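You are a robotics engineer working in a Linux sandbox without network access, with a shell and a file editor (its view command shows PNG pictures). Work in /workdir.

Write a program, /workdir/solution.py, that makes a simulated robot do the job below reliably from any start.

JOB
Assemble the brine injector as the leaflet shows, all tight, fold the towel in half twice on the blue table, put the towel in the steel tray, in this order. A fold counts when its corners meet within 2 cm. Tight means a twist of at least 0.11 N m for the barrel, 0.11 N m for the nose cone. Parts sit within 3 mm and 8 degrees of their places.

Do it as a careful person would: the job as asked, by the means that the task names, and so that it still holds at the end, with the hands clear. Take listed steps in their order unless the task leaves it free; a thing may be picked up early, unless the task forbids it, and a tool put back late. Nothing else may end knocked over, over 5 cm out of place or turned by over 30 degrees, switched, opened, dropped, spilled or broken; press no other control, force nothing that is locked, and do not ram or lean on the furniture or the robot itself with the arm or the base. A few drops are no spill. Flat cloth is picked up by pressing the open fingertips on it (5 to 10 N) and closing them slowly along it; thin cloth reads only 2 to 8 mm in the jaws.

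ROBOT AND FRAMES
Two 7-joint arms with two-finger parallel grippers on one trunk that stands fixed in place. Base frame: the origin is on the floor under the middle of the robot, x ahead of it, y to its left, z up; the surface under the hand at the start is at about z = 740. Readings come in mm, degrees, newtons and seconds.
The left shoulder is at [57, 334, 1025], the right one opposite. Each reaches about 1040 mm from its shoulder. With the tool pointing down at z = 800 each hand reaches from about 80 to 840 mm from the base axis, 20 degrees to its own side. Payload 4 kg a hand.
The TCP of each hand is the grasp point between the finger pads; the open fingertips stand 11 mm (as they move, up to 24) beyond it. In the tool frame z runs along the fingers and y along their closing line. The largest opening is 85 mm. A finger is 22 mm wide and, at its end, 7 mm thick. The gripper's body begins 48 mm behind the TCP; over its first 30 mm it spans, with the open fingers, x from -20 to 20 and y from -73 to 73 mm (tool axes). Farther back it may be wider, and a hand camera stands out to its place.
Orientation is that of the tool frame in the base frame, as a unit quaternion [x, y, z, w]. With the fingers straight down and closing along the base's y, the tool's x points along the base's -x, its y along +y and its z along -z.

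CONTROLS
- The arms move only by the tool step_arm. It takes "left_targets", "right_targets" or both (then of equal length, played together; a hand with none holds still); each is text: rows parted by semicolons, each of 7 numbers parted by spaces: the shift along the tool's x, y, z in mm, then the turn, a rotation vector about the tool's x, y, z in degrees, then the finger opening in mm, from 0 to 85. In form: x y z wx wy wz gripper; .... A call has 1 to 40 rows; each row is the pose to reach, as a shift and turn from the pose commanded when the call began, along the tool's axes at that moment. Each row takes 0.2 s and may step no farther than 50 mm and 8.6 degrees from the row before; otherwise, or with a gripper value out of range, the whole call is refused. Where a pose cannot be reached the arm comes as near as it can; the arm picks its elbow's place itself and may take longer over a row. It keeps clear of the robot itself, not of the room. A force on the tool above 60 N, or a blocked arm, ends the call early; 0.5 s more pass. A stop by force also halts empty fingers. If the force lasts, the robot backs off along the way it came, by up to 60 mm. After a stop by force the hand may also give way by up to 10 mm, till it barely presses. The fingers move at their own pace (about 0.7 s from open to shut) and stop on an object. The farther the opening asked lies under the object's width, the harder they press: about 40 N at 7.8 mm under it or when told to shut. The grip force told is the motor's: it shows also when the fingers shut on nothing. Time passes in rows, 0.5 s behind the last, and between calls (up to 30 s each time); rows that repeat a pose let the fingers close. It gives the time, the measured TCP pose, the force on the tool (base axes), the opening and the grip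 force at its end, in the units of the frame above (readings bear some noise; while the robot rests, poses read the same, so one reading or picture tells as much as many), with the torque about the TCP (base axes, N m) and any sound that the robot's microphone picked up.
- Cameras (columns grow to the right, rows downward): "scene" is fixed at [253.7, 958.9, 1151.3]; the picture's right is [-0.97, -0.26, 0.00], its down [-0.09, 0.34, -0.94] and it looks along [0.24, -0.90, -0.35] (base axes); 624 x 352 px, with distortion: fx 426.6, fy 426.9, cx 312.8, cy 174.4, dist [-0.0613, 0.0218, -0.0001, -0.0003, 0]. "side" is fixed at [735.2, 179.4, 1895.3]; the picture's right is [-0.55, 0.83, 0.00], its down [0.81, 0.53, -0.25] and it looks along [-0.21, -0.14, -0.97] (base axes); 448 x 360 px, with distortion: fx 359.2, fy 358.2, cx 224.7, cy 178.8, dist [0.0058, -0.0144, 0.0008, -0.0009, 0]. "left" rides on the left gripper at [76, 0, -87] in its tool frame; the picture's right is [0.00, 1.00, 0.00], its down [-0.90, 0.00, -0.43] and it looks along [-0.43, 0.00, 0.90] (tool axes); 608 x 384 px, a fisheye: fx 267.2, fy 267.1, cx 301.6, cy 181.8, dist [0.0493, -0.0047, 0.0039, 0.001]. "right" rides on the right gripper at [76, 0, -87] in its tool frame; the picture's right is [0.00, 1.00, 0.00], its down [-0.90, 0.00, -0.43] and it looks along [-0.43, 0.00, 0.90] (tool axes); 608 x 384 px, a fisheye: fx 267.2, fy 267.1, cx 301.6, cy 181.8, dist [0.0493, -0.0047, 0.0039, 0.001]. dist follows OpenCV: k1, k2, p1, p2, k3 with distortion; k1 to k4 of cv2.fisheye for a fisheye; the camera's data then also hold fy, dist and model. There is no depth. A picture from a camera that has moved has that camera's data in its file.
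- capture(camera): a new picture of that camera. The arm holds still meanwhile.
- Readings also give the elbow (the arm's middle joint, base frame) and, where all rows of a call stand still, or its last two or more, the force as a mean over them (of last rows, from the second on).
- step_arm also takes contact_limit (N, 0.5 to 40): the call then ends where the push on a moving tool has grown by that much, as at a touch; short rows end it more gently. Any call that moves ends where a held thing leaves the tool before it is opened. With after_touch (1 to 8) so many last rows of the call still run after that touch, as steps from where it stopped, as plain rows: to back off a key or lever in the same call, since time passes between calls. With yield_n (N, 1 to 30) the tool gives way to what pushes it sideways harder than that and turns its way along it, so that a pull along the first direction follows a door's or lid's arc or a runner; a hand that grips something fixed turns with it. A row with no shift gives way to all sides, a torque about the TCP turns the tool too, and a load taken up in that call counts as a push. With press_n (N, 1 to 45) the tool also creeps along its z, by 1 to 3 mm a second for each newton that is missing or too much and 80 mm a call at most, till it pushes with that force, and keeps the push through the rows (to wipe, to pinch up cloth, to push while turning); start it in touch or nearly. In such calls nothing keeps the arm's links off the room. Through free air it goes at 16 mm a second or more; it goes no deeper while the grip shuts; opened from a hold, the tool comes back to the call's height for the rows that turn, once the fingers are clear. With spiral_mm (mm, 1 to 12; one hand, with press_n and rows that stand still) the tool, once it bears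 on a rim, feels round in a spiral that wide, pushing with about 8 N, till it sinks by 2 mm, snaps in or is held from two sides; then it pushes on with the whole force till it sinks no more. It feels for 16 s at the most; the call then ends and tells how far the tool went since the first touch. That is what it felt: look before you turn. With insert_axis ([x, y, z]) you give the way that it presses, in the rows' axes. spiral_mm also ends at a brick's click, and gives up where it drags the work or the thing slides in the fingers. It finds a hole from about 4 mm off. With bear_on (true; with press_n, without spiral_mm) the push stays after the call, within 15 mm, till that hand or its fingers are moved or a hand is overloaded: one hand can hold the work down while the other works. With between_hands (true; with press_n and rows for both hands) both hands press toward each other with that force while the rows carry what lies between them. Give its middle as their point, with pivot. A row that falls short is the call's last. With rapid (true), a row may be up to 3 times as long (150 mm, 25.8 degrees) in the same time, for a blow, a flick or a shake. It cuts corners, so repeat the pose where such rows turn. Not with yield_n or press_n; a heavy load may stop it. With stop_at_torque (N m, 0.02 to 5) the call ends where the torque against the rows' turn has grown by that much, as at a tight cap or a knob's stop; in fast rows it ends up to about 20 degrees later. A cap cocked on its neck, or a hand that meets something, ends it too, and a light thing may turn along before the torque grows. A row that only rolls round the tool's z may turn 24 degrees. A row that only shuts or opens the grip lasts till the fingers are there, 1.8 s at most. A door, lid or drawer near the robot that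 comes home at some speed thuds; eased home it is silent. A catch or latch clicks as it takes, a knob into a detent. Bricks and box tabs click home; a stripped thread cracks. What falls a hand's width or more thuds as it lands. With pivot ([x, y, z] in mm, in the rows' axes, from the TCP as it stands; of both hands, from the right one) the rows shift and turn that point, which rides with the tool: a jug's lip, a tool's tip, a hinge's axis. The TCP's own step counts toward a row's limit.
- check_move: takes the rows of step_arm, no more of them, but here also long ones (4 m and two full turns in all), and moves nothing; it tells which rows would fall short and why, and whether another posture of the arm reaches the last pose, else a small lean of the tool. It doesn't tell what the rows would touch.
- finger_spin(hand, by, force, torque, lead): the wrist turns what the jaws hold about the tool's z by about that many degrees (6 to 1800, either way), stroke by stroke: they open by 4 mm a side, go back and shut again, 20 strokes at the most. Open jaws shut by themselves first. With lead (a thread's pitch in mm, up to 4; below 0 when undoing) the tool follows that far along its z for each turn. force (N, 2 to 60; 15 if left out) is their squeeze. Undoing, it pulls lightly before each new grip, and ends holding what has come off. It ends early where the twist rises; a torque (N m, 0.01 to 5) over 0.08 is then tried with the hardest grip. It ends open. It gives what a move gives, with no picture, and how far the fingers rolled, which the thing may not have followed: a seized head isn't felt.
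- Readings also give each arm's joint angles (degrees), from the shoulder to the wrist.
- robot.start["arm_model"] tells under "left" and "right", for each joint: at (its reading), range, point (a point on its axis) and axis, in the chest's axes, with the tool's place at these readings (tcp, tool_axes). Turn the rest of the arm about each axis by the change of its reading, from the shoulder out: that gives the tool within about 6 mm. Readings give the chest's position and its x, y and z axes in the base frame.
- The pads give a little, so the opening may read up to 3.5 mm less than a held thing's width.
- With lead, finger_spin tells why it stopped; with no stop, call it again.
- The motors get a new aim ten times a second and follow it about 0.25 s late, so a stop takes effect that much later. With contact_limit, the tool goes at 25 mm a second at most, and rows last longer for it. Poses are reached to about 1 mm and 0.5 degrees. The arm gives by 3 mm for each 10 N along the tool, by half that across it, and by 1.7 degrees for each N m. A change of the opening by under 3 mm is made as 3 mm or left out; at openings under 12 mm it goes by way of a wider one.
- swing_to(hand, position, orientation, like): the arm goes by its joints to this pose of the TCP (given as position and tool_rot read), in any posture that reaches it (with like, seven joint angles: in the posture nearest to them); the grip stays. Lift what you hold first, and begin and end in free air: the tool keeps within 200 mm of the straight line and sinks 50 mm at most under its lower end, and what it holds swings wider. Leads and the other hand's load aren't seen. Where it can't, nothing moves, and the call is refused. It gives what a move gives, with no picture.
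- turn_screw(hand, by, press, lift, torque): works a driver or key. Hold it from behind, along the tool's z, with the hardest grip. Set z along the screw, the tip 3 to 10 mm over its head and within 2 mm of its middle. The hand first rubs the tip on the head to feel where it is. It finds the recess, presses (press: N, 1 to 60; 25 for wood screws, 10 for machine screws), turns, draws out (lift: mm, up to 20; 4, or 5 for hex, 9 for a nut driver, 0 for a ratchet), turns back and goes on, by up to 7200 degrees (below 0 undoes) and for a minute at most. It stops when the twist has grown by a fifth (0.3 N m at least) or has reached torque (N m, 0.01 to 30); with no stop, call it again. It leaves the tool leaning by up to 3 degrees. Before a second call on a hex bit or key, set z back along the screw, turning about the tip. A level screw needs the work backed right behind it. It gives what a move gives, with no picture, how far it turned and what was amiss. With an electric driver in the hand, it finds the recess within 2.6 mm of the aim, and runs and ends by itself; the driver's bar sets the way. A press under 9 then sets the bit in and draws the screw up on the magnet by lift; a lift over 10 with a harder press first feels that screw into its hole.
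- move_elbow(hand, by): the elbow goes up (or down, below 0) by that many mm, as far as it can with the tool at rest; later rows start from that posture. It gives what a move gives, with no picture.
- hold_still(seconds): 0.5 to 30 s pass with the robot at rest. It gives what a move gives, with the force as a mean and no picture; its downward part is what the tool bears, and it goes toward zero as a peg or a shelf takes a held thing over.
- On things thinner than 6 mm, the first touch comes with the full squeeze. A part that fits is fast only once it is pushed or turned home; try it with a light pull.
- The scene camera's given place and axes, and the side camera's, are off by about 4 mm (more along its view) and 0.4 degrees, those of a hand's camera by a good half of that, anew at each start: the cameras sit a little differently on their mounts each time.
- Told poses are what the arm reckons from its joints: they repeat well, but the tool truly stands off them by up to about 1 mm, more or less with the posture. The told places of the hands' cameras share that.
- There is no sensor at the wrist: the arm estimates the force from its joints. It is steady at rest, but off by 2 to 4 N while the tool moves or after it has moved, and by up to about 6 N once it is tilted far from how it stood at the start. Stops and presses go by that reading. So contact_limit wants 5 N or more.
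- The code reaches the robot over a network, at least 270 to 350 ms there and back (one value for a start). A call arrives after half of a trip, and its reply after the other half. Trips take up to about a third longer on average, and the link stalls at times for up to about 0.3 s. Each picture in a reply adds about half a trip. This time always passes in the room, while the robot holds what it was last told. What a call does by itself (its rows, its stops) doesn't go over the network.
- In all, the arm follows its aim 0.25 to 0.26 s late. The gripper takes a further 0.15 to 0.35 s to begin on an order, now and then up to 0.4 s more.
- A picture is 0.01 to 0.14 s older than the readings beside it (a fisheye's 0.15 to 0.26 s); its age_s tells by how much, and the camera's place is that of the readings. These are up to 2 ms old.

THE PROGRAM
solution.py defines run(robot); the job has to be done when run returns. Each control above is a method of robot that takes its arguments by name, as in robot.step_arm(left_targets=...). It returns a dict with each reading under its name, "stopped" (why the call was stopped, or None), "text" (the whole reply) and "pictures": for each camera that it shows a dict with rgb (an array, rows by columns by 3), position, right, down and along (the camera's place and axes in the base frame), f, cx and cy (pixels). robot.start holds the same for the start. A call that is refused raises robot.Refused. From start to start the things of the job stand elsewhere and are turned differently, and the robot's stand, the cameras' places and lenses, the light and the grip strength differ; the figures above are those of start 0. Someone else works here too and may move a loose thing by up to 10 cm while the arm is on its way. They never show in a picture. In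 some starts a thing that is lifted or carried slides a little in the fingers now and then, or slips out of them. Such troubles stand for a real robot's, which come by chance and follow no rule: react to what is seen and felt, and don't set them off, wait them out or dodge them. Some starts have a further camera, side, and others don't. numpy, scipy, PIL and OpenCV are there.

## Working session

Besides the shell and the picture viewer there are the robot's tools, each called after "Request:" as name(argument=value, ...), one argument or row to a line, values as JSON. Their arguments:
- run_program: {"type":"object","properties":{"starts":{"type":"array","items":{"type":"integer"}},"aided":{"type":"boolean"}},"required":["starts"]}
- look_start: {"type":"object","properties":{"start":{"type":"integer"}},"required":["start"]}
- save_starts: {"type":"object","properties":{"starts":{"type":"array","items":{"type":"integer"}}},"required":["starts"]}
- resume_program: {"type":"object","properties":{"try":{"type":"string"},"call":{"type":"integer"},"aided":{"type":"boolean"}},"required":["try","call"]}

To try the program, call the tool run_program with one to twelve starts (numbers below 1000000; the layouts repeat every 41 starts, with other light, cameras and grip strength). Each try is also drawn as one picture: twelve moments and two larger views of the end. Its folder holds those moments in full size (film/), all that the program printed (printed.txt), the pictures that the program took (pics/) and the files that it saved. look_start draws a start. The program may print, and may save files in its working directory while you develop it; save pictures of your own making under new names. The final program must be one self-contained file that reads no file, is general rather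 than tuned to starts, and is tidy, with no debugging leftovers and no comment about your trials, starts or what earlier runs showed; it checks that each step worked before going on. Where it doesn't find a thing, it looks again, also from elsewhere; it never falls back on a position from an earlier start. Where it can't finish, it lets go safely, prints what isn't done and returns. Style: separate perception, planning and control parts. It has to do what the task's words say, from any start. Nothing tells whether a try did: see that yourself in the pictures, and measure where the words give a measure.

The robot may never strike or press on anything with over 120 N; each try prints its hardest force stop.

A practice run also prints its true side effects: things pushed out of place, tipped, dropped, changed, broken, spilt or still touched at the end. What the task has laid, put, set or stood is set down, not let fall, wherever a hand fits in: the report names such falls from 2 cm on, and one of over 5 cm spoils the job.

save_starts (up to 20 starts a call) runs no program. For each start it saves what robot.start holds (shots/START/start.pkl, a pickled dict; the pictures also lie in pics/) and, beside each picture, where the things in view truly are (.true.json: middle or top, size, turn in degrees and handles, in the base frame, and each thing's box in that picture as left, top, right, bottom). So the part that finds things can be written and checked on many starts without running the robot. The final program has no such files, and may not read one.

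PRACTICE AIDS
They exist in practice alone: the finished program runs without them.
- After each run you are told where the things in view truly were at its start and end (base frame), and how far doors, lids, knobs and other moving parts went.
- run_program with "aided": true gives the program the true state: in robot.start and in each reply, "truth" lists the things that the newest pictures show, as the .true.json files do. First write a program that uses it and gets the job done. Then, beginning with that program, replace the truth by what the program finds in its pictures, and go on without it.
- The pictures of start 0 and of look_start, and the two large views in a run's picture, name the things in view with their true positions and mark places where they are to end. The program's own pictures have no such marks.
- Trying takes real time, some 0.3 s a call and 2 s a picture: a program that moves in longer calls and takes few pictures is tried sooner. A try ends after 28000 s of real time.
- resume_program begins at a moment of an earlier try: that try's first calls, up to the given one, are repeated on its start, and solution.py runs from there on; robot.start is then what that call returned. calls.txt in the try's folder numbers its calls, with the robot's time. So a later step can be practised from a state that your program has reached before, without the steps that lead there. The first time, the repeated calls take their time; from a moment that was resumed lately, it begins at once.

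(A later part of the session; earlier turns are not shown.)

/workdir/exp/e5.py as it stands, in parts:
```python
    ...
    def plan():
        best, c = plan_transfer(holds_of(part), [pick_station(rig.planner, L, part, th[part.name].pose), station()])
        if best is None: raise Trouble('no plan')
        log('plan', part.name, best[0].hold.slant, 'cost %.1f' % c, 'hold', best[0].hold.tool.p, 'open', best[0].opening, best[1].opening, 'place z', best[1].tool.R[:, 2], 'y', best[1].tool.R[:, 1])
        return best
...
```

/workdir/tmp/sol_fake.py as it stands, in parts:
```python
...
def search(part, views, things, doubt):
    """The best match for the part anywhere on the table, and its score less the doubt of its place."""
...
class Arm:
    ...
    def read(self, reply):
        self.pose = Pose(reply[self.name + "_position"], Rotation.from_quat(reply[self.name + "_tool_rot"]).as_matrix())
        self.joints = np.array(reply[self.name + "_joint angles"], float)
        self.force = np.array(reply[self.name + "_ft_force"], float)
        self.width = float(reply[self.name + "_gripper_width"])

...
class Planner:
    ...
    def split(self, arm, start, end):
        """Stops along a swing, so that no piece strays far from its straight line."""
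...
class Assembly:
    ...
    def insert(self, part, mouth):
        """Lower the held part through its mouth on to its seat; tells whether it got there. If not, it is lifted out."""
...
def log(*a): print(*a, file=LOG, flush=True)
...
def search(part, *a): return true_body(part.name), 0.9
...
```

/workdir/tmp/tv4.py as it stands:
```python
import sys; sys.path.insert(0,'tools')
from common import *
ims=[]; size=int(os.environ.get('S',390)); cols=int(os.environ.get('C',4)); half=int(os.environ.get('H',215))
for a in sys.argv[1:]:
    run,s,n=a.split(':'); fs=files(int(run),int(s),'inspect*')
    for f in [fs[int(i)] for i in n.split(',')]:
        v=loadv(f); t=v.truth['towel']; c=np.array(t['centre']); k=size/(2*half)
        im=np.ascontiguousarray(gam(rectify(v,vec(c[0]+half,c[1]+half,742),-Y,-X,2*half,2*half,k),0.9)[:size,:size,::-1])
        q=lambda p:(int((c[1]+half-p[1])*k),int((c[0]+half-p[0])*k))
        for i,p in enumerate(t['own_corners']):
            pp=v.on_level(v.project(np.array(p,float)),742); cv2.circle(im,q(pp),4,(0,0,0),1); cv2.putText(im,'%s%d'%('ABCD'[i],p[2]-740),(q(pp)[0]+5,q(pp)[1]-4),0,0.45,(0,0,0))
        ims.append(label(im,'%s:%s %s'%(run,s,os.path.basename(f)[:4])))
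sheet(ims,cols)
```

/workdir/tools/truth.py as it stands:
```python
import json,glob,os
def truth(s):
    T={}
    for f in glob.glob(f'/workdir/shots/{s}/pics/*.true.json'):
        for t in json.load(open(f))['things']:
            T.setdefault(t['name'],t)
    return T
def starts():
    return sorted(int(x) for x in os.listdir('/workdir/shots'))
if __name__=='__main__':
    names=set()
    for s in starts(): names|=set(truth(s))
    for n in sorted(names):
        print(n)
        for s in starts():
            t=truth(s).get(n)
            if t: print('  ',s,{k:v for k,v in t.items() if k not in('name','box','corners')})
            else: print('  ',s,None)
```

View /workdir/tmp/a.png

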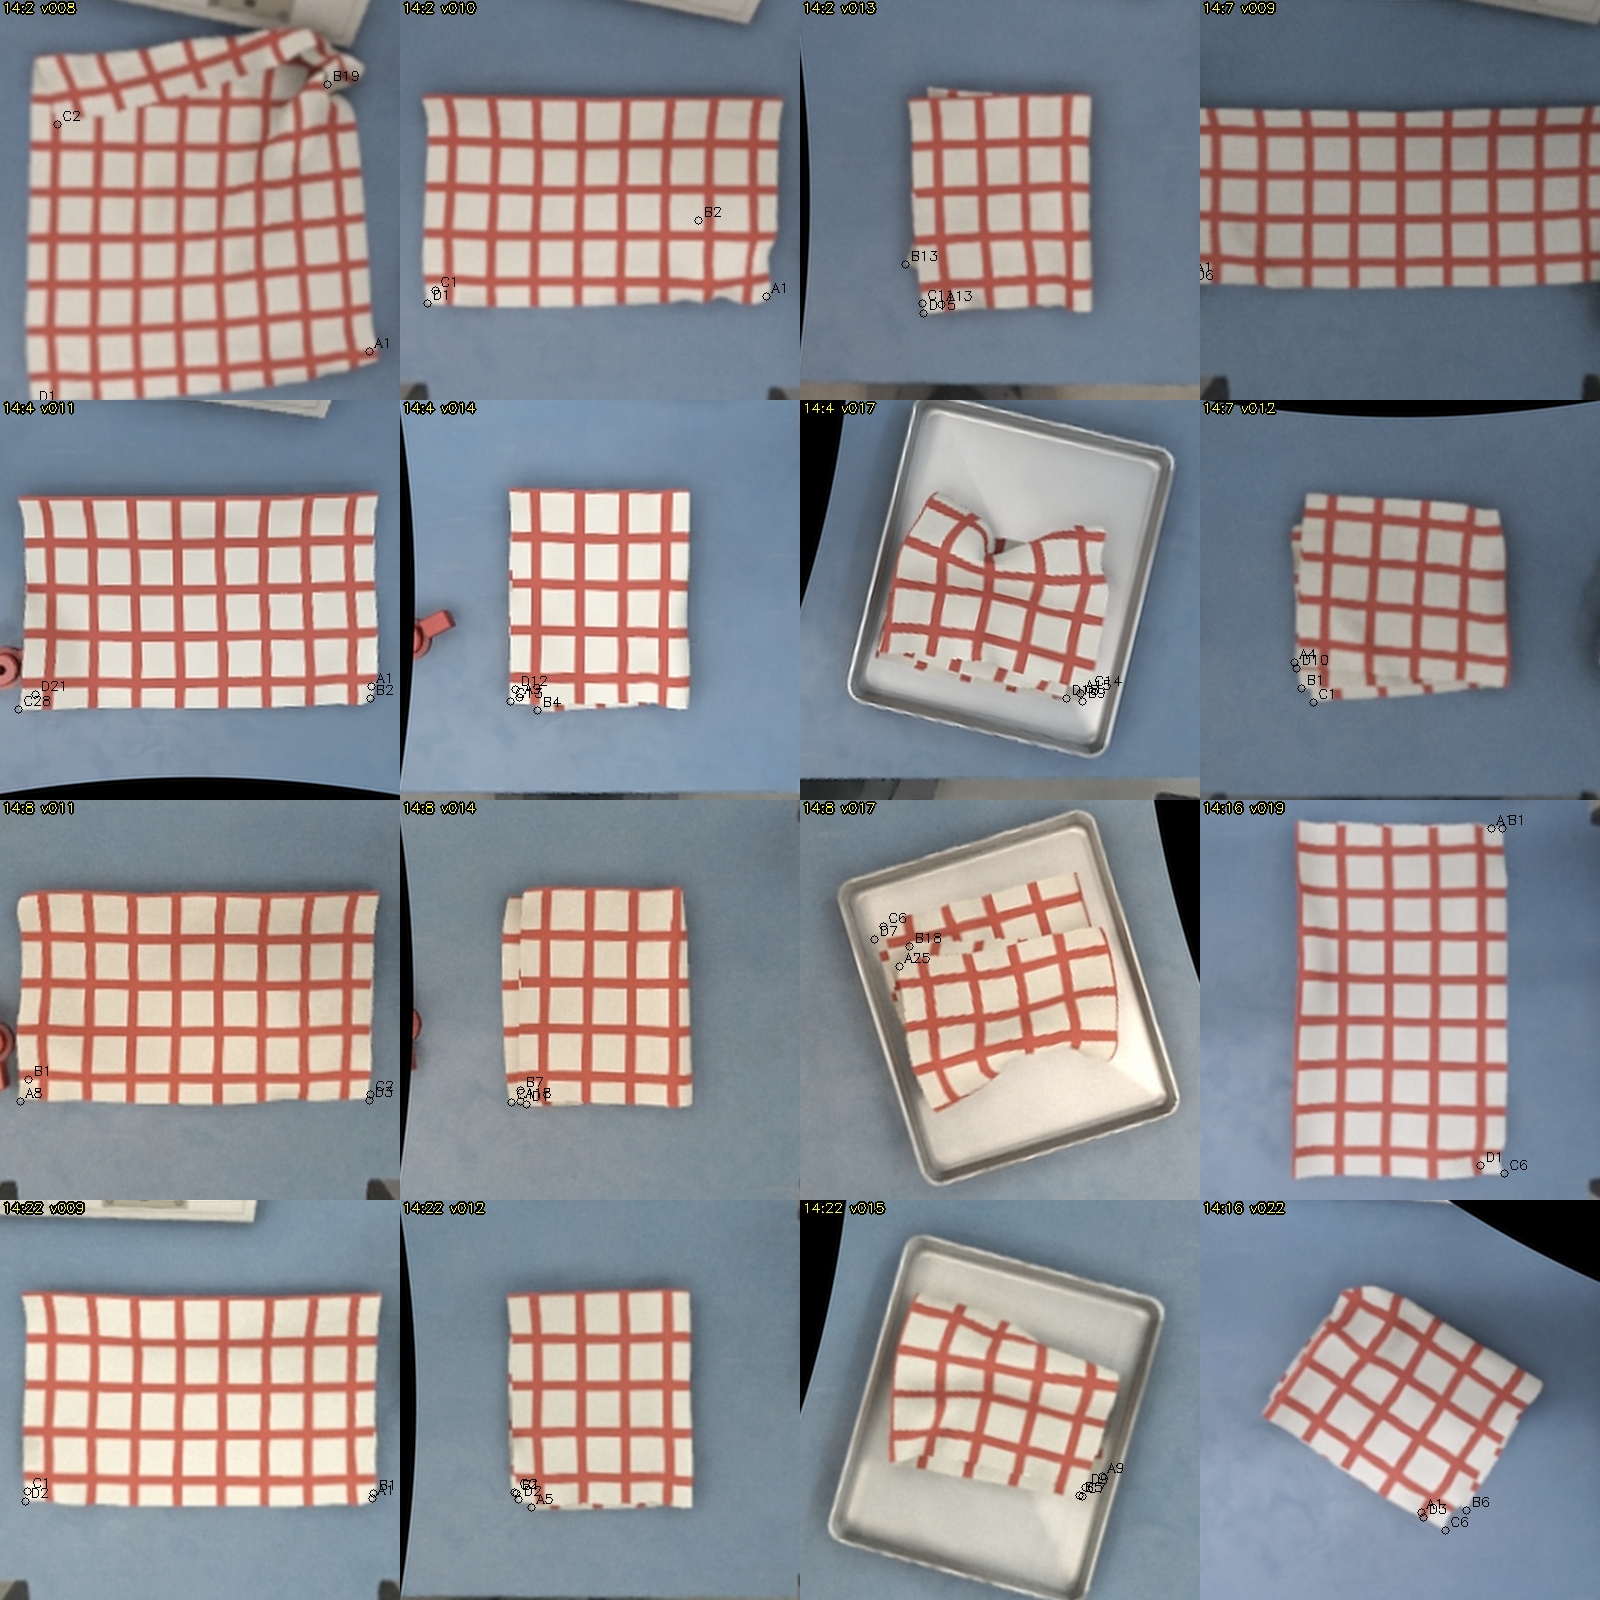

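```bash
cd /workdir && cat > tmp/ce.py <<'EOF'
import sys,re,ast,numpy as np
def rot(w): c,s=np.cos(np.radians(w)),np.sin(np.radians(w)); return np.array([[c,s,0],[-s,c,0],[0,0,1]])
for a in sys.argv[1:]:
    run,s=a.split(':'); plan=None; before=None
    for l in open(f'runs/{int(run):03d}_start{s}/log.txt'):
        if l.startswith('PLAN'):
            m=re.search(r'fold \[(.*?)\] span (\S+) drop (\S+) lean \S+ front (\S+) way (\S+) .*nips (.*)',l); plan=(m[1],float(m[2]),float(m[3]),float(m[4]),float(m[5]),np.array(ast.literal_eval(m[6]))); hang=None
        m=re.search(r'own (\[\[.*?\]\])',l)
        if m:
            c=np.array(ast.literal_eval(m[1]),float)
            if l.startswith('HANG'): hang=c; continue
            if plan and (plan[0] or plan[2]<100) and hang is not None:
                n=np.append(plan[5].mean(0),0); b=(before-n)@rot(plan[3]).T
                order=np.lexsort((b[:,1],b[:,0]>0))
                def f(c,w,mid=True):
                    q=c@rot(w).T; q[:,:2]-=q[:,:2].mean(0)*mid
                    return ' '.join('(%4d %4d %3d)'%tuple(p) for p in q[order])
                print(a,'fold',plan[0],'span',plan[1],'front',plan[3],'way',plan[4])
                print('   before',' '.join('(%4d %4d %3d)'%tuple(p) for p in b[order])); print('   hang  ',f(hang,plan[4])); print('   after ',f(c,plan[4]))
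            before=c; plan=None
EOF
python tmp/ce.py 14:22 14:4 14:8 14:7 14:16 14:12 14:11
```

```text
14:22 fold 290. 175. span 253.0 front 2.0 way 0.0
   before (-172 -148   1) (-174  148   1) (  87 -143   2) (  64  135   3)
   hang   (  -6 -147  35) ( -10  143  32) (  18 -139  48) (  -2  143  33)
   after  (  -2 -147   1) (  -4  148   2) (   2 -148   1) (   4  147   1)
14:22 fold 175. 145. span 138.0 front -91.0 way -90.0
   before (-145  -89   2) (-145  -81   1) ( 148  -81   1) ( 149  -77   1)
   hang   (  -1   -3  36) (   0    5  28) (   1   -5  40) (   0    4  29)
   after  (  -1   -1   2) (  -5    4   2) (   9   -7   5) (  -3    3   1)
14:22 fold  span 0.0 front -89.0 way -15.0
   before ( -87  -91   5) ( -98  -85   2) (-100  -80   1) (-102  -79   2)
   hang   (   3   -5  86) (  -2    1  85) (   0    3  73) (  -1    0  76)
   after  (  13   -8   9) (   1    2   9) (  -7    4   5) (  -7    2   7)
14:4 fold 290. 175. span 253.0 front -5.0 way 0.0
   before (-175 -146   1) (-172  146   1) ( 156 -119   1) ( 156  113   1)
   hang   ( -10 -142  33) (  -1  148  31) (   4 -141  34) (   7  134  40)
   after  (  -4 -141   2) (  -6  147  28) (   6 -142   1) (   4  136  21)
14:4 fold 175. 145. span 138.0 front -88.0 way -90.0
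   before (-146  -80  28) (-135  -70  21) ( 141  -88   2) ( 143  -78   1)
   hang   ( -17   -3  29) (  -9   11  33) (  16  -10  41) (   9    2  28)
   after  (  -8   -1  13) (  -4    9  12) (  13  -10   4) (  -1    2   9)
14:4 fold  span 0.0 front -90.0 way -13.0
   before ( -79  -95   4) (-100  -86  13) ( -93  -83   9) ( -96  -76  12)
   hang   (  20    7  58) ( -11  -14  88) (  10    7  66) ( -18   -1  77)
   after  (  -5   -4   9) (   6   -6  14) (   2    0  15) (  -3   11  18)
14:8 fold 290. 175. span 259.0 front 2.0 way 0.0
   before (-170 -148   1) (-176  143  10) (  96 -123  12) ( 101  104   9)
   hang   (   0 -140  35) ( -23  145  36) (   1 -143  31) (  20  137  44)
   after  (  -5 -145   3) (  -5  148   8) (   0 -146   2) (  11  144   1)
14:8 fold 175. 145. span 144.0 front -90.0 way -90.0
   before (-146  -88   8) (-142  -71   1) ( 147  -88   3) ( 148  -83   2)
   hang   ( -19   -1  43) (   2    9  36) (   8   -2  31) (   7   -5  26)
   after  (   2    1  18) (   0    7   7) (   4   -5   1) (  -7   -3   1)
14:8 fold  span 0.0 front -89.0 way -163.0
   before ( -89  -92   1) (-101  -90   1) ( -91  -85  18) ( -93  -79   7)
   hang   (  15   -4  29) (  14   -2  28) ( -26    0  75) (  -3    8  57)
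   after  (  -9  -13   7) ( -17   -3   6) (  20    3  25) (   6   14  18)
14:7 fold 350. 145. span 312.0 front 2.0 way 0.0
   before (-135 -173  14) (-149  176   5) (  84 -176   8) (  87  172   3)
   hang   (  -4 -175  30) (  -4  174  30) (   5 -176  31) (   4  178  30)
   after  (  -2 -177   7) (  -3  176   6) (   2 -178   3) (   2  178   1)
14:7 fold 145. 175. span 108.0 front -90.0 way -90.0
   before (-176  -72   6) (-178  -66   1) ( 178  -71   7) ( 179  -66   3)
   hang   (  -5   13  35) (   0   17  28) (   5  -21  36) (  -1   -9  30)
   after  (  -2   11  10) (  -5   15   4) (   9  -19   1) (   0   -7   1)
14:7 fold 350. 145. span 312.0 front 0.0 way 0.0
   before (-145 -175  15) (-150  172   4) (  85 -177   9) (  86  174   3)
   hang   (  -7 -175  30) (  -2  171  30) (   4 -176  32) (   5  180  31)
   after  (  -1 -175  11) (  -4  173   5) (   3 -177   7) (   3  179   1)
14:7 fold 145. 175. span 108.0 front -89.0 way -90.0
   before (-173  -70   5) (-179  -62   1) ( 174  -73  11) ( 176  -68   7)
   hang   (  -7   11  36) (   3   16  27) (   0  -19  38) (   4   -7  28)
   after  (  -2   11  10) (  -7   15   4) (  11  -19   1) (  -2   -6   1)
14:16 fold 290. 175. span 253.0 front 83.0 way 90.0
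   before (-176 -146   1) (-178  142  -9) ( 170 -134   8) ( 141  100   1)
   hang   (  -1 -142  30) (  -3  147  31) (   3 -142  30) (   0  136  41)
   after  (  -6 -144   1) (  -7  147   6) (   2 -144   1) (  11  142   1)
14:16 fold 175. 145. span 138.0 front -0.0 way -30.0
   before (-145  -88   6) (-140  -69   1) ( 146  -87   1) ( 146  -78   1)
   hang   (  -7  -12  32) (  -5   11  29) (   4  -10  42) (   8   11  26)
   after  (  -6   -9   6) (  -6   11   3) (  17  -16   6) (  -4   14   1)
14:12 fold 290. 175. span 245.0 front 0.0 way 0.0
   before (-176 -148   4) (-150  108   1) ( 116 -143   9) ( 117  147  12)
   hang   ( -21 -137  36) (  -1  121  52) (  11 -137  33) (  11  153  29)
   after  (  -9 -138   5) (  15  117   3) (  -5 -137   3) (   0  158   4)
14:12 fold 175. 145. span 130.0 front 89.0 way 60.0
   before (-148   81   3) (-149   85   5) ( 106   65   3) ( 147   82   4)
   hang   (   0    0  30) ( -22    6  34) (  15  -17  74) (   8   10  49)
   after  ( -22    0   3) ( -21    1   6) (  40   -6   1) (   2    5   1)
14:11 fold 350. 145. span 312.0 front 1.0 way 0.0
   before (-147 -178   8) (-144  173  15) ( 137 -146   4) ( 137  162   1)
   hang   ( -14 -178  36) (  -3  172  35) (  10 -164  32) (   7  169  36)
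   after  (  -8 -176   9) (   0  168  21) (   0 -163   1) (   9  171  22)
```

```bash
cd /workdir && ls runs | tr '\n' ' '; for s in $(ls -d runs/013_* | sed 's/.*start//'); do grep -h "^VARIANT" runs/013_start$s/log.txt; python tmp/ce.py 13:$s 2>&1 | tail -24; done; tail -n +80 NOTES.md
```

```text
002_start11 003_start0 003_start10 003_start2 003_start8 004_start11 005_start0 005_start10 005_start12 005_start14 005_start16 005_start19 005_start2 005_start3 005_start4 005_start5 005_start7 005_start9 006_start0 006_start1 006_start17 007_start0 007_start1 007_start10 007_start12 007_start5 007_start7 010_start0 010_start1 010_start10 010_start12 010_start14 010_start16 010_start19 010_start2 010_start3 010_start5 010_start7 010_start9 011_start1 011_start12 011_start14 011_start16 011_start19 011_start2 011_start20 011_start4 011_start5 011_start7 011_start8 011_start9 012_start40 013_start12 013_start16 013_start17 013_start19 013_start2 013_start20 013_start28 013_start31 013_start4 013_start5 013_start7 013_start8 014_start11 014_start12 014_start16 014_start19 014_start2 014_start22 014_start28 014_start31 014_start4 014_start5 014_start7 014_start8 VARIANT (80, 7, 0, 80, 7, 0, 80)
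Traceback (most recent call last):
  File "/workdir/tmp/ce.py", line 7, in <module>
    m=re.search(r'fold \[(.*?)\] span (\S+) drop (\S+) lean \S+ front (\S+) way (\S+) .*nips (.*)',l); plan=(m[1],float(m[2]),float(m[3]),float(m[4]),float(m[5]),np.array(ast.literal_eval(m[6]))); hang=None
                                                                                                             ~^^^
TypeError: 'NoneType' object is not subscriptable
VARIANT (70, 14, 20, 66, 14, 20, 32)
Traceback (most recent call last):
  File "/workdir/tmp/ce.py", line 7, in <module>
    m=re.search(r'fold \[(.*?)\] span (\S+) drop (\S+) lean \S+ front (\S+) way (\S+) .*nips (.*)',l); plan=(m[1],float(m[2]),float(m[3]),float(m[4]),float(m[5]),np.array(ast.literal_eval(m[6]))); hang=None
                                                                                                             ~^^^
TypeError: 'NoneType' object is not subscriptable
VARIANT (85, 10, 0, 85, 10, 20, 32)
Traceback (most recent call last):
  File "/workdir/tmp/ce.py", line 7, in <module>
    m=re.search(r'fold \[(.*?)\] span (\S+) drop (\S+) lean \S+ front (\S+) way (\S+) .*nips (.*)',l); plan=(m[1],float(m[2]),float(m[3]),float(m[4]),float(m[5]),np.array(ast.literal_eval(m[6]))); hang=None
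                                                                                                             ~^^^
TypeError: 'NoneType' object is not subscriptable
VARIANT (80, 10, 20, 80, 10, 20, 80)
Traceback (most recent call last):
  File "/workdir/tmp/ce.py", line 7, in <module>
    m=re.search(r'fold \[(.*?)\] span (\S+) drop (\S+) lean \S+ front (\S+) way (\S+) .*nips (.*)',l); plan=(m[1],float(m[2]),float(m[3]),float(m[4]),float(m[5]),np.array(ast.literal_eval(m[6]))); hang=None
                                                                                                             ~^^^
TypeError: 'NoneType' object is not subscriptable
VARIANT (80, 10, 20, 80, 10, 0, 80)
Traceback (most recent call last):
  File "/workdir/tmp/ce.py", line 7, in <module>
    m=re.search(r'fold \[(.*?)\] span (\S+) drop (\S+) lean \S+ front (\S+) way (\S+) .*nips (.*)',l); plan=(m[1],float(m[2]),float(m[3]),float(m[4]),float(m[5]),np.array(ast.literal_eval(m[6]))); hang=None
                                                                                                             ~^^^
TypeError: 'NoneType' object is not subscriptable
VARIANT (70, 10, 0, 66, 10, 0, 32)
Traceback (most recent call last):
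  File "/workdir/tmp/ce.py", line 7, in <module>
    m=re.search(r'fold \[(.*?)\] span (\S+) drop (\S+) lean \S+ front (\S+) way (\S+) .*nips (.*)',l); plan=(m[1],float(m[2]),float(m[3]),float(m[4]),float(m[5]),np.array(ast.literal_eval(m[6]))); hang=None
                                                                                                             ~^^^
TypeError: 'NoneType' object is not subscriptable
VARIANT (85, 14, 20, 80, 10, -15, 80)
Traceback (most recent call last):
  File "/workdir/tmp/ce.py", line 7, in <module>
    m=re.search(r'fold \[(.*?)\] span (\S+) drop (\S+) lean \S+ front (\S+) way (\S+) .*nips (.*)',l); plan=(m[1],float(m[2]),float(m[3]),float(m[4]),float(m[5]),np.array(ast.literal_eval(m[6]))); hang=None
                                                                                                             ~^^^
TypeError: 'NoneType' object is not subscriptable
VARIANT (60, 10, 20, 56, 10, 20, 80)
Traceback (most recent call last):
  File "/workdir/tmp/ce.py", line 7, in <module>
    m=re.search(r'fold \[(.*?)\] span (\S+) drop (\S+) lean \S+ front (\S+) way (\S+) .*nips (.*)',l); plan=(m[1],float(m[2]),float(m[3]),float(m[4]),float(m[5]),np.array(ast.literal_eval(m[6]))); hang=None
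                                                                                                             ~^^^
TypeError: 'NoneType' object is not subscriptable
```

```bash
cd /workdir && grep -h "^PLAN\|^HANG" runs/013_start4/log.txt | tail -4 | cut -c1-300; sed -i 's/ lean \\S+ front/.*? front/' tmp/ce.py; for s in 2 4 5 7 8 12 16 19; do grep -h "^VARIANT" runs/013_start$s/log.txt; python tmp/ce.py 13:$s 2>&1 | head -12; done
```

```text
PLAN 0.1s optcost 18.9 fold [] span 302 drop 243 lean 0 front 1 way 0 [('right', 1.6, [350.0, -218.0, 764.0], 0), ('left', 0.6, [346.0, 91.0, 764.0], 0)]
PLAN 0.1s optcost 18.9 fold [] span 302 drop 243 lean 0 front 2 way 0 [('right', 1.4, [358.0, -217.0, 764.0], 0), ('left', 0.6, [348.0, 93.0, 764.0], 0)]
PLAN 6.5s optcost 18.7 fold [] span 302 drop 243 lean 0 front -0 way 0 [('right', 1.7, [347.0, -215.0, 764.0], 0), ('left', 0.6, [348.0, 94.0, 764.0], 0)]
PLAN 0.3s optcost 19.1 fold [] span 302 drop 243 lean 30 front 0 way 0 [('right', 1.6, [349.0, -212.0, 764.0], 0), ('left', 0.7, [348.0, 97.0, 764.0], 0)]
VARIANT (80, 10, 20, 80, 10, 20, 80)
Traceback (most recent call last):
  File "/workdir/tmp/ce.py", line 7, in <module>
    m=re.search(r'fold \[(.*?)\] span (\S+) drop (\S+).*? front (\S+) way (\S+) .*nips (.*)',l); plan=(m[1],float(m[2]),float(m[3]),float(m[4]),float(m[5]),np.array(ast.literal_eval(m[6]))); hang=None
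                                                                                                       ~^^^
TypeError: 'NoneType' object is not subscriptable
VARIANT (80, 10, 20, 80, 10, 0, 80)
Traceback (most recent call last):
  File "/workdir/tmp/ce.py", line 7, in <module>
    m=re.search(r'fold \[(.*?)\] span (\S+) drop (\S+).*? front (\S+) way (\S+) .*nips (.*)',l); plan=(m[1],float(m[2]),float(m[3]),float(m[4]),float(m[5]),np.array(ast.literal_eval(m[6]))); hang=None
                                                                                                       ~^^^
TypeError: 'NoneType' object is not subscriptable
VARIANT (70, 10, 0, 66, 10, 0, 32)
Traceback (most recent call last):
  File "/workdir/tmp/ce.py", line 7, in <module>
    m=re.search(r'fold \[(.*?)\] span (\S+) drop (\S+).*? front (\S+) way (\S+) .*nips (.*)',l); plan=(m[1],float(m[2]),float(m[3]),float(m[4]),float(m[5]),np.array(ast.literal_eval(m[6]))); hang=None
                                                                                                       ~^^^
TypeError: 'NoneType' object is not subscriptable
VARIANT (85, 14, 20, 80, 10, -15, 80)
Traceback (most recent call last):
  File "/workdir/tmp/ce.py", line 7, in <module>
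    m=re.search(r'fold \[(.*?)\] span (\S+) drop (\S+).*? front (\S+) way (\S+) .*nips (.*)',l); plan=(m[1],float(m[2]),float(m[3]),float(m[4]),float(m[5]),np.array(ast.literal_eval(m[6]))); hang=None
                                                                                                       ~^^^
TypeError: 'NoneType' object is not subscriptable
VARIANT (60, 10, 20, 56, 10, 20, 80)
Traceback (most recent call last):
  File "/workdir/tmp/ce.py", line 7, in <module>
    m=re.search(r'fold \[(.*?)\] span (\S+) drop (\S+).*? front (\S+) way (\S+) .*nips (.*)',l); plan=(m[1],float(m[2]),float(m[3]),float(m[4]),float(m[5]),np.array(ast.literal_eval(m[6]))); hang=None
                                                                                                       ~^^^
TypeError: 'NoneType' object is not subscriptable
VARIANT (80, 7, 0, 80, 7, 0, 80)
Traceback (most recent call last):
  File "/workdir/tmp/ce.py", line 7, in <module>
    m=re.search(r'fold \[(.*?)\] span (\S+) drop (\S+).*? front (\S+) way (\S+) .*nips (.*)',l); plan=(m[1],float(m[2]),float(m[3]),float(m[4]),float(m[5]),np.array(ast.literal_eval(m[6]))); hang=None
                                                                                                       ~^^^
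TypeError: 'NoneType' object is not subscriptable
VARIANT (70, 14, 20, 66, 14, 20, 32)
Traceback (most recent call last):
  File "/workdir/tmp/ce.py", line 7, in <module>
    m=re.search(r'fold \[(.*?)\] span (\S+) drop (\S+).*? front (\S+) way (\S+) .*nips (.*)',l); plan=(m[1],float(m[2]),float(m[3]),float(m[4]),float(m[5]),np.array(ast.literal_eval(m[6]))); hang=None
                                                                                                       ~^^^
TypeError: 'NoneType' object is not subscriptable
VARIANT (85, 10, 0, 85, 10, 20, 32)
Traceback (most recent call last):
  File "/workdir/tmp/ce.py", line 7, in <module>
    m=re.search(r'fold \[(.*?)\] span (\S+) drop (\S+).*? front (\S+) way (\S+) .*nips (.*)',l); plan=(m[1],float(m[2]),float(m[3]),float(m[4]),float(m[5]),np.array(ast.literal_eval(m[6]))); hang=None
                                                                                                       ~^^^
TypeError: 'NoneType' object is not subscriptable
```

```bash
cd /workdir && python - <<'EOF'
s=open('tmp/ce.py').read()
s=s.replace(""" .*nips (.*)',l); plan=(m[1],float(m[2]),float(m[3]),float(m[4]),float(m[5]),np.array(ast.literal_eval(m[6]))); hang=None""",""" (\\[\\(.*\\)\\])',l); plan=(m[1],float(m[2]),float(m[3]),float(m[4]),float(m[5]),np.array([x[2][:2] for x in ast.literal_eval(m[6])])); hang=None; pit=[(x[0][0],x[3]) for x in ast.literal_eval(m[6])]""")
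s=s.replace("and hang is not None:",":").replace("print('   hang  ',f(hang,plan[4]));","hang is None or print('   hang  ',f(hang,plan[4]));").replace("'way',plan[4])","'way',plan[4],pit)")
open('tmp/ce.py','w').write(s)
EOF
for s in 2 4 5 7 8 12 16 19; do grep -h "^VARIANT" runs/013_start$s/log.txt; python tmp/ce.py 13:$s 2>&1 | head -12; done
```

```text
VARIANT (80, 10, 20, 80, 10, 20, 80)
13:2 fold 350. 145. span 304.0 front 1.0 way 0.0 [('r', 0), ('l', 0)]
   before (-143 -173  20) (-146  174   1) (  61 -146  29) (  88  171   4)
   hang   ( -12 -175  25) (  -2  167  31) (  11 -170  29) (   3  178  28)
   after  ( -20 -172   2) (   9  164   1) ( -16 -172   1) (  27  180   2)
13:2 fold 145. 175. span 100.0 front -91.0 way -90.0 [('l', 14), ('r', 0)]
   before (-159  -43   1) (-175  -25   2) ( 177  -66   2) ( 177  -62   1)
   after  (-163    9   1) (-179   27   2) ( 172  -20   2) ( 172  -16   1)
13:2 fold 145. 175. span 100.0 front -91.0 way -90.0 [('l', 14), ('r', 0)]
   before (-159  -43   1) (-175  -25   2) ( 177  -66   2) ( 177  -62   1)
   after  (-163    9   1) (-179   27   2) ( 172  -20   2) ( 172  -16   1)
13:2 fold 145. 175. span 100.0 front -91.0 way -90.0 [('l', 14), ('r', 0)]
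   before (-159  -41   1) (-175  -24   2) ( 177  -64   2) ( 177  -60   1)
VARIANT (80, 10, 20, 80, 10, 0, 80)
VARIANT (70, 10, 0, 66, 10, 0, 32)
VARIANT (85, 14, 20, 80, 10, -15, 80)
VARIANT (60, 10, 20, 56, 10, 20, 80)
13:8 fold 350. 145. span 304.0 front 0.0 way 0.0 [('r', 0), ('l', 0)]
   before (-153 -178   1) (-148  175   1) (  85 -175  13) (  87  172   2)
   hang   ( -10 -175  25) (   0  174  27) (   6 -176  29) (   3  177  27)
   after  ( -20 -177   1) ( -12  177  17) (  44 -174   1) ( -12  174  15)
13:8 fold 145. 175. span 100.0 front -90.0 way -90.0 [('l', 26), ('r', 0)]
   before (-178  -64  15) (-181  -64  17) ( 173  -73   1) ( 170   -9   1)
   hang   ( -17  -12   1) (  -2  -18   3) (  18  -18   1) (   2   49   4)
   after  ( -17  -12   1) (  -2  -18   3) (  18  -18   1) (   1   49   4)
VARIANT (80, 7, 0, 80, 7, 0, 80)
13:12 fold 350. 145. span 304.0 front 0.0 way 0.0 [('r', 0), ('l', 0)]
   before (-143 -172   3) (-145  176   2) (  88 -167  12) (  87  148  10)
   hang   (  -5 -171  41) ( -10  176  26) (  11 -177  29) (   4  172  26)
   after  (   0 -170   2) (  -7  177  14) (   6 -181   5) (   2  174   6)
13:12 fold 145. 175. span 100.0 front -90.0 way -90.0 [('l', 26), ('r', 0)]
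   before (-174  -63  14) (-171  -53   6) ( 172  -57   2) ( 183  -50   5)
   hang   (  -6  -10  11) (  -4    0   7) (  15   -3   1) (  -4   14   1)
   after  (  -6  -10  10) (  -4    0   7) (  16   -3   1) (  -4   13   1)
VARIANT (70, 14, 20, 66, 14, 20, 32)
VARIANT (85, 10, 0, 85, 10, 20, 32)
```

```bash
cd /workdir && which gcc cc g++ clang; python -c "import numba" 2>&1 | tail -1; rm -f tmp/a.png; S=400 C=4 H=230 python tmp/tv4.py 14:16:1,3,4,5,6,7 14:11:1,2 14:22:1,2 14:8:2,3 14:4:2,3 14:12:3,4; grep "^PLAN" runs/014_start16/log.txt | sed -n 5,6p
```

```text
ModuleNotFoundError: No module named 'numba'
PLAN 0.2s optcost 1.1 fold [350. 145.] span 312 drop 129 lean 0 front -1 way 0 [('right', 1.1, [478.0, -151.0, 764.0], 0), ('left', 0.6, [482.0, 158.0, 764.0], 0)] nips [[478.0, -151.0], [482.0, 158.0]]
PLAN 0.7s optcost 6.7 fold [290. 175.] span 253 drop 159 lean 0 front -89 way -90 [('right', 0.4, [356.0, 0.0, 764.0], 0), ('left', 2.2, [604.0, 4.0, 764.0], 0)] nips [[356.0, 0.0], [604.0, 4.0]]which: no gcc in (/usr/local/sbin:/usr/local/bin:/usr/sbin:/usr/bin:/sbin:/bin)
which: no cc in (/usr/local/sbin:/usr/local/bin:/usr/sbin:/usr/bin:/sbin:/bin)
which: no g++ in (/usr/local/sbin:/usr/local/bin:/usr/sbin:/usr/bin:/sbin:/bin)
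which: no clang in (/usr/local/sbin:/usr/local/bin:/usr/sbin:/usr/bin:/sbin:/bin)
```

View /workdir/tmp/a.png

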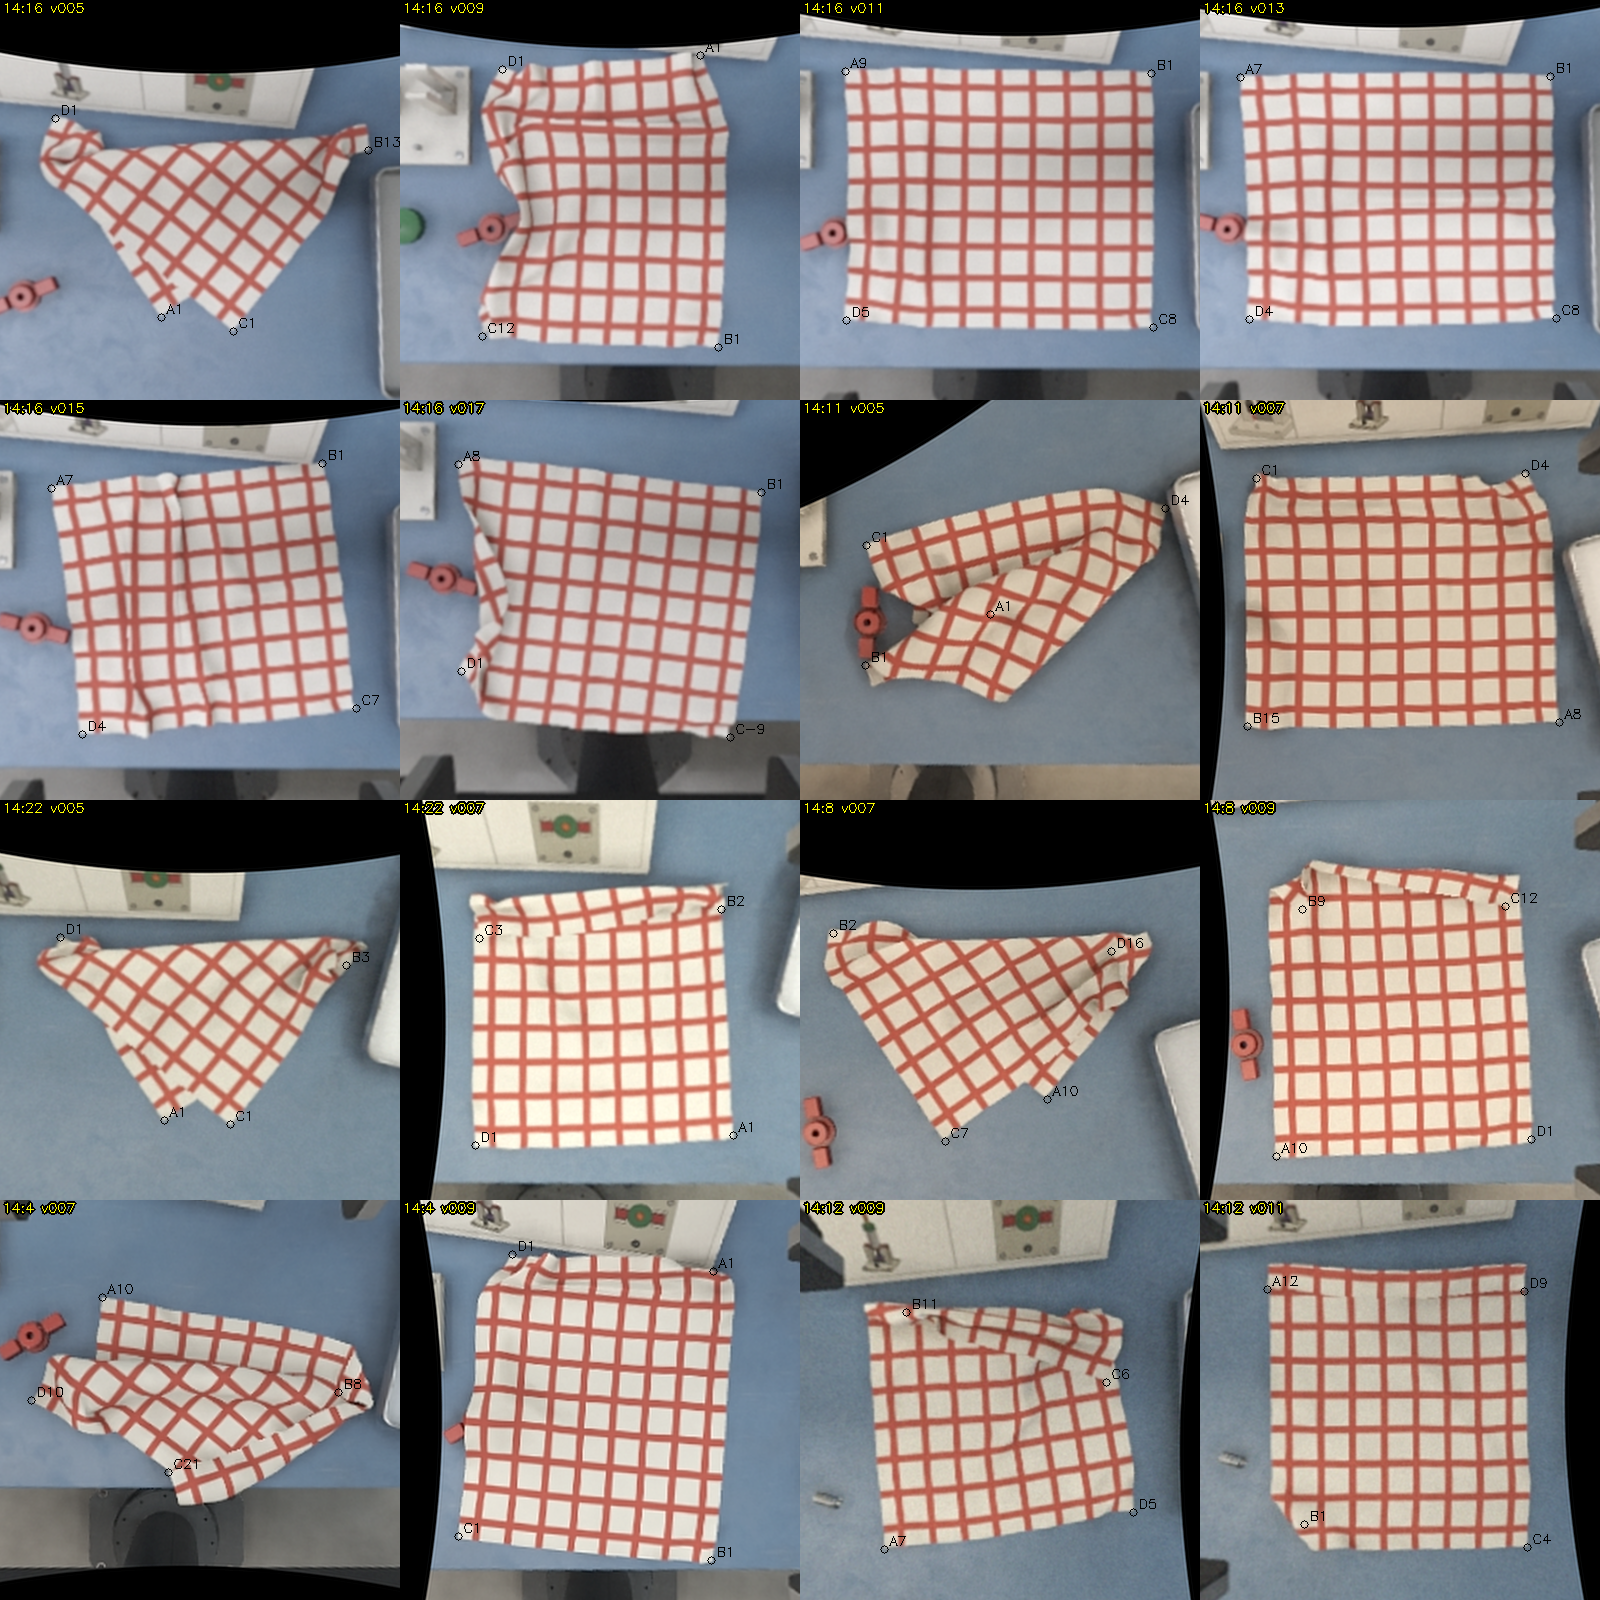

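```bash
cd /workdir && cat exp/e10.py | head -90; grep -h "TEST\|TRIAL" runs/011_start*/log.txt | cut -c1-200 | head -50
```

```text
class TimeUp(BaseException): pass
def cap_time(rig, limit):
    old = Rig.call
    def call(self, *a, **k):
        if self.reply['t'] > limit: raise TimeUp()
        return old(self, *a, **k)
    Rig.call = call
def pinch_test(work, edge, outward, name, mode, opening, press, lean=0, sweep=1.0, gap=8):
    global SWEEP, SWING
    rig = work.rig; SWEEP = sweep; SWING = 0
    nip = Nip(edge - ((1 + sweep) * opening / 2 - gap) * outward, outward, lean, True) if mode == 'x' else Nip(edge - gap * outward, np.cross(Z, outward))
    option, courses = plan_handling(Planner([rig.right], rig.things), [Handling([[nip], [nip.moved(60 * Z)], [nip.moved(10 * Z)]], 0)], opening)
    log('TEST', name, mode, opening, press, lean, sweep, gap, edge, courses and round(angle_between(courses[0].poses[1].R[:, 2], -Z)))
    if not courses: return
    c = courses[0]; stops = list(zip(c.way, c.joints))
    rig.lead(c.arm, stops[:1], opening, rig.aside(rig.left, edge), stops, stay=True)
    work.pinch(courses, opening, press); w = c.arm.width
    work.draw(courses, slice(2, 3), 12); tag('test-' + name); rig.look(c.arm); rig.robot.capture(camera='scene')
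    log('RESULT', name, mode, opening, press, lean, sweep, gap, 'width %.1f %.1f' % (w, c.arm.width), *safe(tw))
    work.draw(courses, slice(3, 4), 12); rig.play({c.arm: [(c.arm.aim, width) for width in (16, 32)]}); rig.line(c.arm, c.arm.pose @ Pose(-55 * Z), step=20)
TESTS = [('x', 40, 7, 8, 1), ('a', 40, 20, 0, 1, 22), ('x', 50, 7, 4, 1), ('a', 75, 10, 0, 1, 22), ('x', 40, 7, 16, 1), ('x', 70, 7, 4, 0), ('a', 22, 12, 0, 1, 22), ('x', 50, 12, 0, 1),
         ('x', 30, 7, 12, 2), ('a', 40, 32, 0, 1, 22), ('x', 40, 7, 28, 1), ('a', 40, 10, 0, 1, 3), ('x', 28, 7, 10, 1), ('a', 40, 4, 0, 1, 22)]
def tests_after_fold(first):
    def second(floor, outline, spine):
        work = WORK[0]; edge, out, depth = edge_of(outline, spine); L = outline.rectangle()[1]; side = np.cross(Z, out); mid = edge - depth / 2 * out
        spots = [('corner1', edge - depth * out + (L / 2 - 30) * side, -out), ('corner2', edge - depth * out - (L / 2 - 30) * side, -out), ('middle', edge - depth * out, -out),
                 ('end1', mid + L / 2 * side + 25 * out, side), ('end2', mid - L / 2 * side + 25 * out, -side), ('spine', edge, out)]
        for i, (name, point, outward) in enumerate(spots):
            try: pinch_test(work, point, outward, name, *(TESTS[(first + i) % len(TESTS)] if name != 'spine' else [('x', 40, 7, 8, 1), ('a', 40, 10, 0, 1, 12)][first % 2]))
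            except Trouble as e: log('TEST TROUBLE', e); work.rig.let_go()
        work.inspect(); raise TimeUp()
    globals()['second_folds'] = second
WORK = []
def run(robot):
    global HANG, LAST_LEAN, LAST_HEIGHT, UNFLIPPED, SCOOP_LEAN, SCOOP
    rig, scout = begin(robot); s = which_start(); log('START', s, time.time())
    if s == 40: return print(time.time())
    wrap_method(TowelWork, 'run', lambda w: WORK.append(w))
    tests, direct = {2: 0, 5: 5, 7: 10, 12: 1}, {16: (8, 40), 19: (14, 40), 4: (4, 40), 8: (8, 50)}
    try:
        if s in tests or s in direct:
            HANG = True; cap_time(rig, 430)
            if s in (5, 19): LAST_LEAN = -15
            if s in (7, 4): LAST_HEIGHT = 22
            if s in (12, 8): UNFLIPPED = -8
            if s in tests: tests_after_fold(tests[s])
            else:
                SCOOP_LEAN, opening = direct[s]; SCOOP = opening - 8; TowelWork.PINCHES.update({1: (opening, 7), 2: (opening, 7)})
            guarded(rig, lambda: towel_only(rig, scout))
        else:
            cap_time(rig, 1000)
            if s == 1:
                old = Assembly.press
                Assembly.press = lambda self, clicks: None if self.hand.load else old(self, clicks)
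            guarded(rig, lambda: assembly_only(rig, scout))
    except TimeUp:
        log('TIMEUP'); print('time up')
TEST corner1 x 40 7 8 1 8 [ 562.9 -258.6  740. ] 8
TEST corner2 a 40 20 0 1 22 [565.1  43.  740. ] 0
TEST middle x 50 7 4 1 8 [ 564.  -107.8  740. ] 4
TEST end1 a 75 10 0 1 22 [ 461.2 -287.8  740. ] 0
TEST end2 x 40 7 16 1 8 [463.8  73.7 740. ] 16
TEST spine x 40 7 8 1 8 [ 411.  -106.7  740. ] 8
TEST corner1 x 40 7 28 1 8 [462.1 138.5 740. ] 28
TEST corner2 a 40 10 0 1 3 [ 465.5 -103.7  740. ] 0
TEST middle x 28 7 10 1 8 [463.8  17.4 740. ] 10
TEST end1 a 40 4 0 1 22 [578.8 170.2 740. ] 0
TEST end2 x 40 7 8 1 8 [ 583.  -132.1  740. ] 8
TEST spine x 40 7 8 1 8 [648.  20. 740.] 8
```

```bash
cd /workdir && grep -h "RESULT" runs/011_start*/log.txt | cut -c1-220 | head -50; cat > tmp/cl.py <<'EOF'
import sys; sys.path.insert(0,'tools')
from truth import truth
import numpy as np
for s in range(41):
    T=truth(s); t=np.array(T['blue table']['top'])
    names=['dose collar','return spring','winged cap','piston','barrel','nose cone','needle guard','wide nozzle']
    ys=sorted((round(T[n]['centre'][1]-t[1]),n) for n in names if n in T)
    print(s, t[:2], ys[:2], 'tray', (np.array(T['tray']['top'])-t)[:2] if 'tray' in T else None)
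EOF
python tmp/cl.py
```

```text
RESULT corner1 x 40 7 8 1 8 width 6.8 2.0 own [[543, -287, 1], [555, 67, 1], [560, 67, 2], [530, -279, 63]] open 0.5 top 63.0 gaps [5, 63, 352, 352, 354, 354] 
RESULT corner2 a 40 20 0 1 22 width 6.4 2.3 own [[551, -270, 1], [555, 76, 1], [556, 48, 33], [551, -259, 17]] open 0.49 top 60.0 gaps [19, 42, 307, 319, 335, 346] 
RESULT middle x 50 7 4 1 8 width 3.2 3.2 own [[579, -226, 1], [580, 51, 1], [582, 35, 2], [578, -218, 12]] open 0.43 top 84.0 gaps [13, 16, 253, 261, 269, 277] 
RESULT end1 a 75 10 0 1 22 width 3.2 3.2 own [[566, -266, 1], [574, 56, 1], [579, 40, 2], [543, -266, 8]] open 0.44 top 72.0 gaps [16, 24, 306, 308, 322, 323] 
RESULT end2 x 40 7 16 1 8 width 6.4 2.0 own [[567, -266, 1], [568, 63, 1], [557, 64, 12], [539, -264, 17]] open 0.47 top 66.0 gaps [15, 32, 328, 328, 329, 330] 
RESULT spine x 40 7 8 1 8 width 0.0 0.0 own [[568, -273, 1], [570, 68, 1], [561, 69, 3], [540, -269, 17]] open 0.49 top 22.0 gaps [9, 32, 338, 338, 341, 342] 
RESULT corner1 x 40 7 28 1 8 width 3.7 3.7 own [[498, 165, 48], [486, 163, 52], [459, -116, 3], [462, -114, 1]] open 0.47 top 65.0 gaps [4, 12, 282, 284, 285, 287] 
RESULT corner2 a 40 10 0 1 3 width 6.3 2.2 own [[484, 152, 1], [459, 152, 4], [460, -106, 55], [458, -131, 1]] open 0.48 top 71.0 gaps [25, 59, 262, 264, 283, 284] 
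RESULT middle x 28 7 10 1 8 width 6.3 1.9 own [[486, 150, 1], [444, 122, 1], [443, -117, 1], [455, -127, 1]] open 0.46 top 63.0 gaps [15, 50, 239, 249, 270, 278] 
RESULT end1 a 40 4 0 1 22 width 2.2 2.2 own [[480, 164, 8], [480, 166, 13], [445, -116, 1], [458, -126, 1]] open 0.45 top 71.0 gaps [5, 16, 282, 284, 290, 293] 
RESULT end2 x 40 7 8 1 8 width 8.9 0.0 own [[467, 165, 6], [468, 166, 14], [447, -113, 1], [460, -124, 1]] open 0.46 top 17.0 gaps [8, 17, 278, 280, 289, 290] 
RESULT spine x 40 7 8 1 8 width 8.5 0.0 own [[466, 167, 4], [465, 168, 13], [446, -113, 2], [458, -125, 1]] open 0.48 top 16.0 gaps [9, 17, 280, 281, 292, 293] 
0 [680. -75.] [(153, 'winged cap'), (216, 'wide nozzle')] tray [ -88. -317.]
1 [630. -75.] [(143, 'nose cone'), (186, 'dose collar')] tray [ -55. -405.]
2 [680. -75.] [(264, 'needle guard'), (273, 'piston')] tray [-160. -347.]
3 [630. -75.] [(166, 'wide nozzle'), (192, 'winged cap')] tray [-119. -280.]
4 [630. -25.] [(149, 'winged cap'), (263, 'return spring')] tray [-175. -372.]
5 [ 580. -125.] [(102, 'winged cap'), (209, 'needle guard')] tray [ -34. -297.]
6 [730. -25.] [(88, 'return spring'), (125, 'winged cap')] tray [-101. -287.]
7 [730.  25.] [(199, 'winged cap'), (217, 'piston')] tray [-167. -312.]
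8 [680. -25.] [(128, 'winged cap'), (269, 'nose cone')] tray [-168. -382.]
9 [780. -75.] [(131, 'winged cap'), (270, 'needle guard')] tray [-153. -351.]
10 [730. -75.] [(142, 'winged cap'), (238, 'wide nozzle')] tray [-122. -411.]
11 [ 680. -125.] [(139, 'winged cap'), (257, 'nose cone')] tray [-121. -332.]
12 [530. -75.] [(107, 'return spring'), (189, 'piston')] tray [ -40. -421.]
13 [ 580. -125.] [(133, 'winged cap'), (258, 'piston')] tray [ -96. -377.]
14 [630. -75.] [(113, 'winged cap'), (165, 'nose cone')] tray [ -81. -333.]
15 [ 630. -125.] [(151, 'winged cap'), (238, 'barrel')] tray [-156. -393.]
16 [630.  25.] [(160, 'winged cap'), (264, 'nose cone')] tray [-171. -343.]
17 [730.  25.] [(161, 'winged cap'), (210, 'needle guard')] tray [-122. -363.]
18 [680. -25.] [(173, 'winged cap'), (203, 'nose cone')] tray [-181. -386.]
19 [680.  25.] [(117, 'winged cap'), (218, 'barrel')] tray [-116. -268.]
20 [ 680. -125.] [(130, 'piston'), (248, 'needle guard')] tray [ -53. -340.]Traceback (most recent call last):
  File "/workdir/tmp/cl.py", line 5, in <module>
    T=truth(s); t=np.array(T['blue table']['top'])
                           ~^^^^^^^^^^^^^^
KeyError: 'blue table'
```

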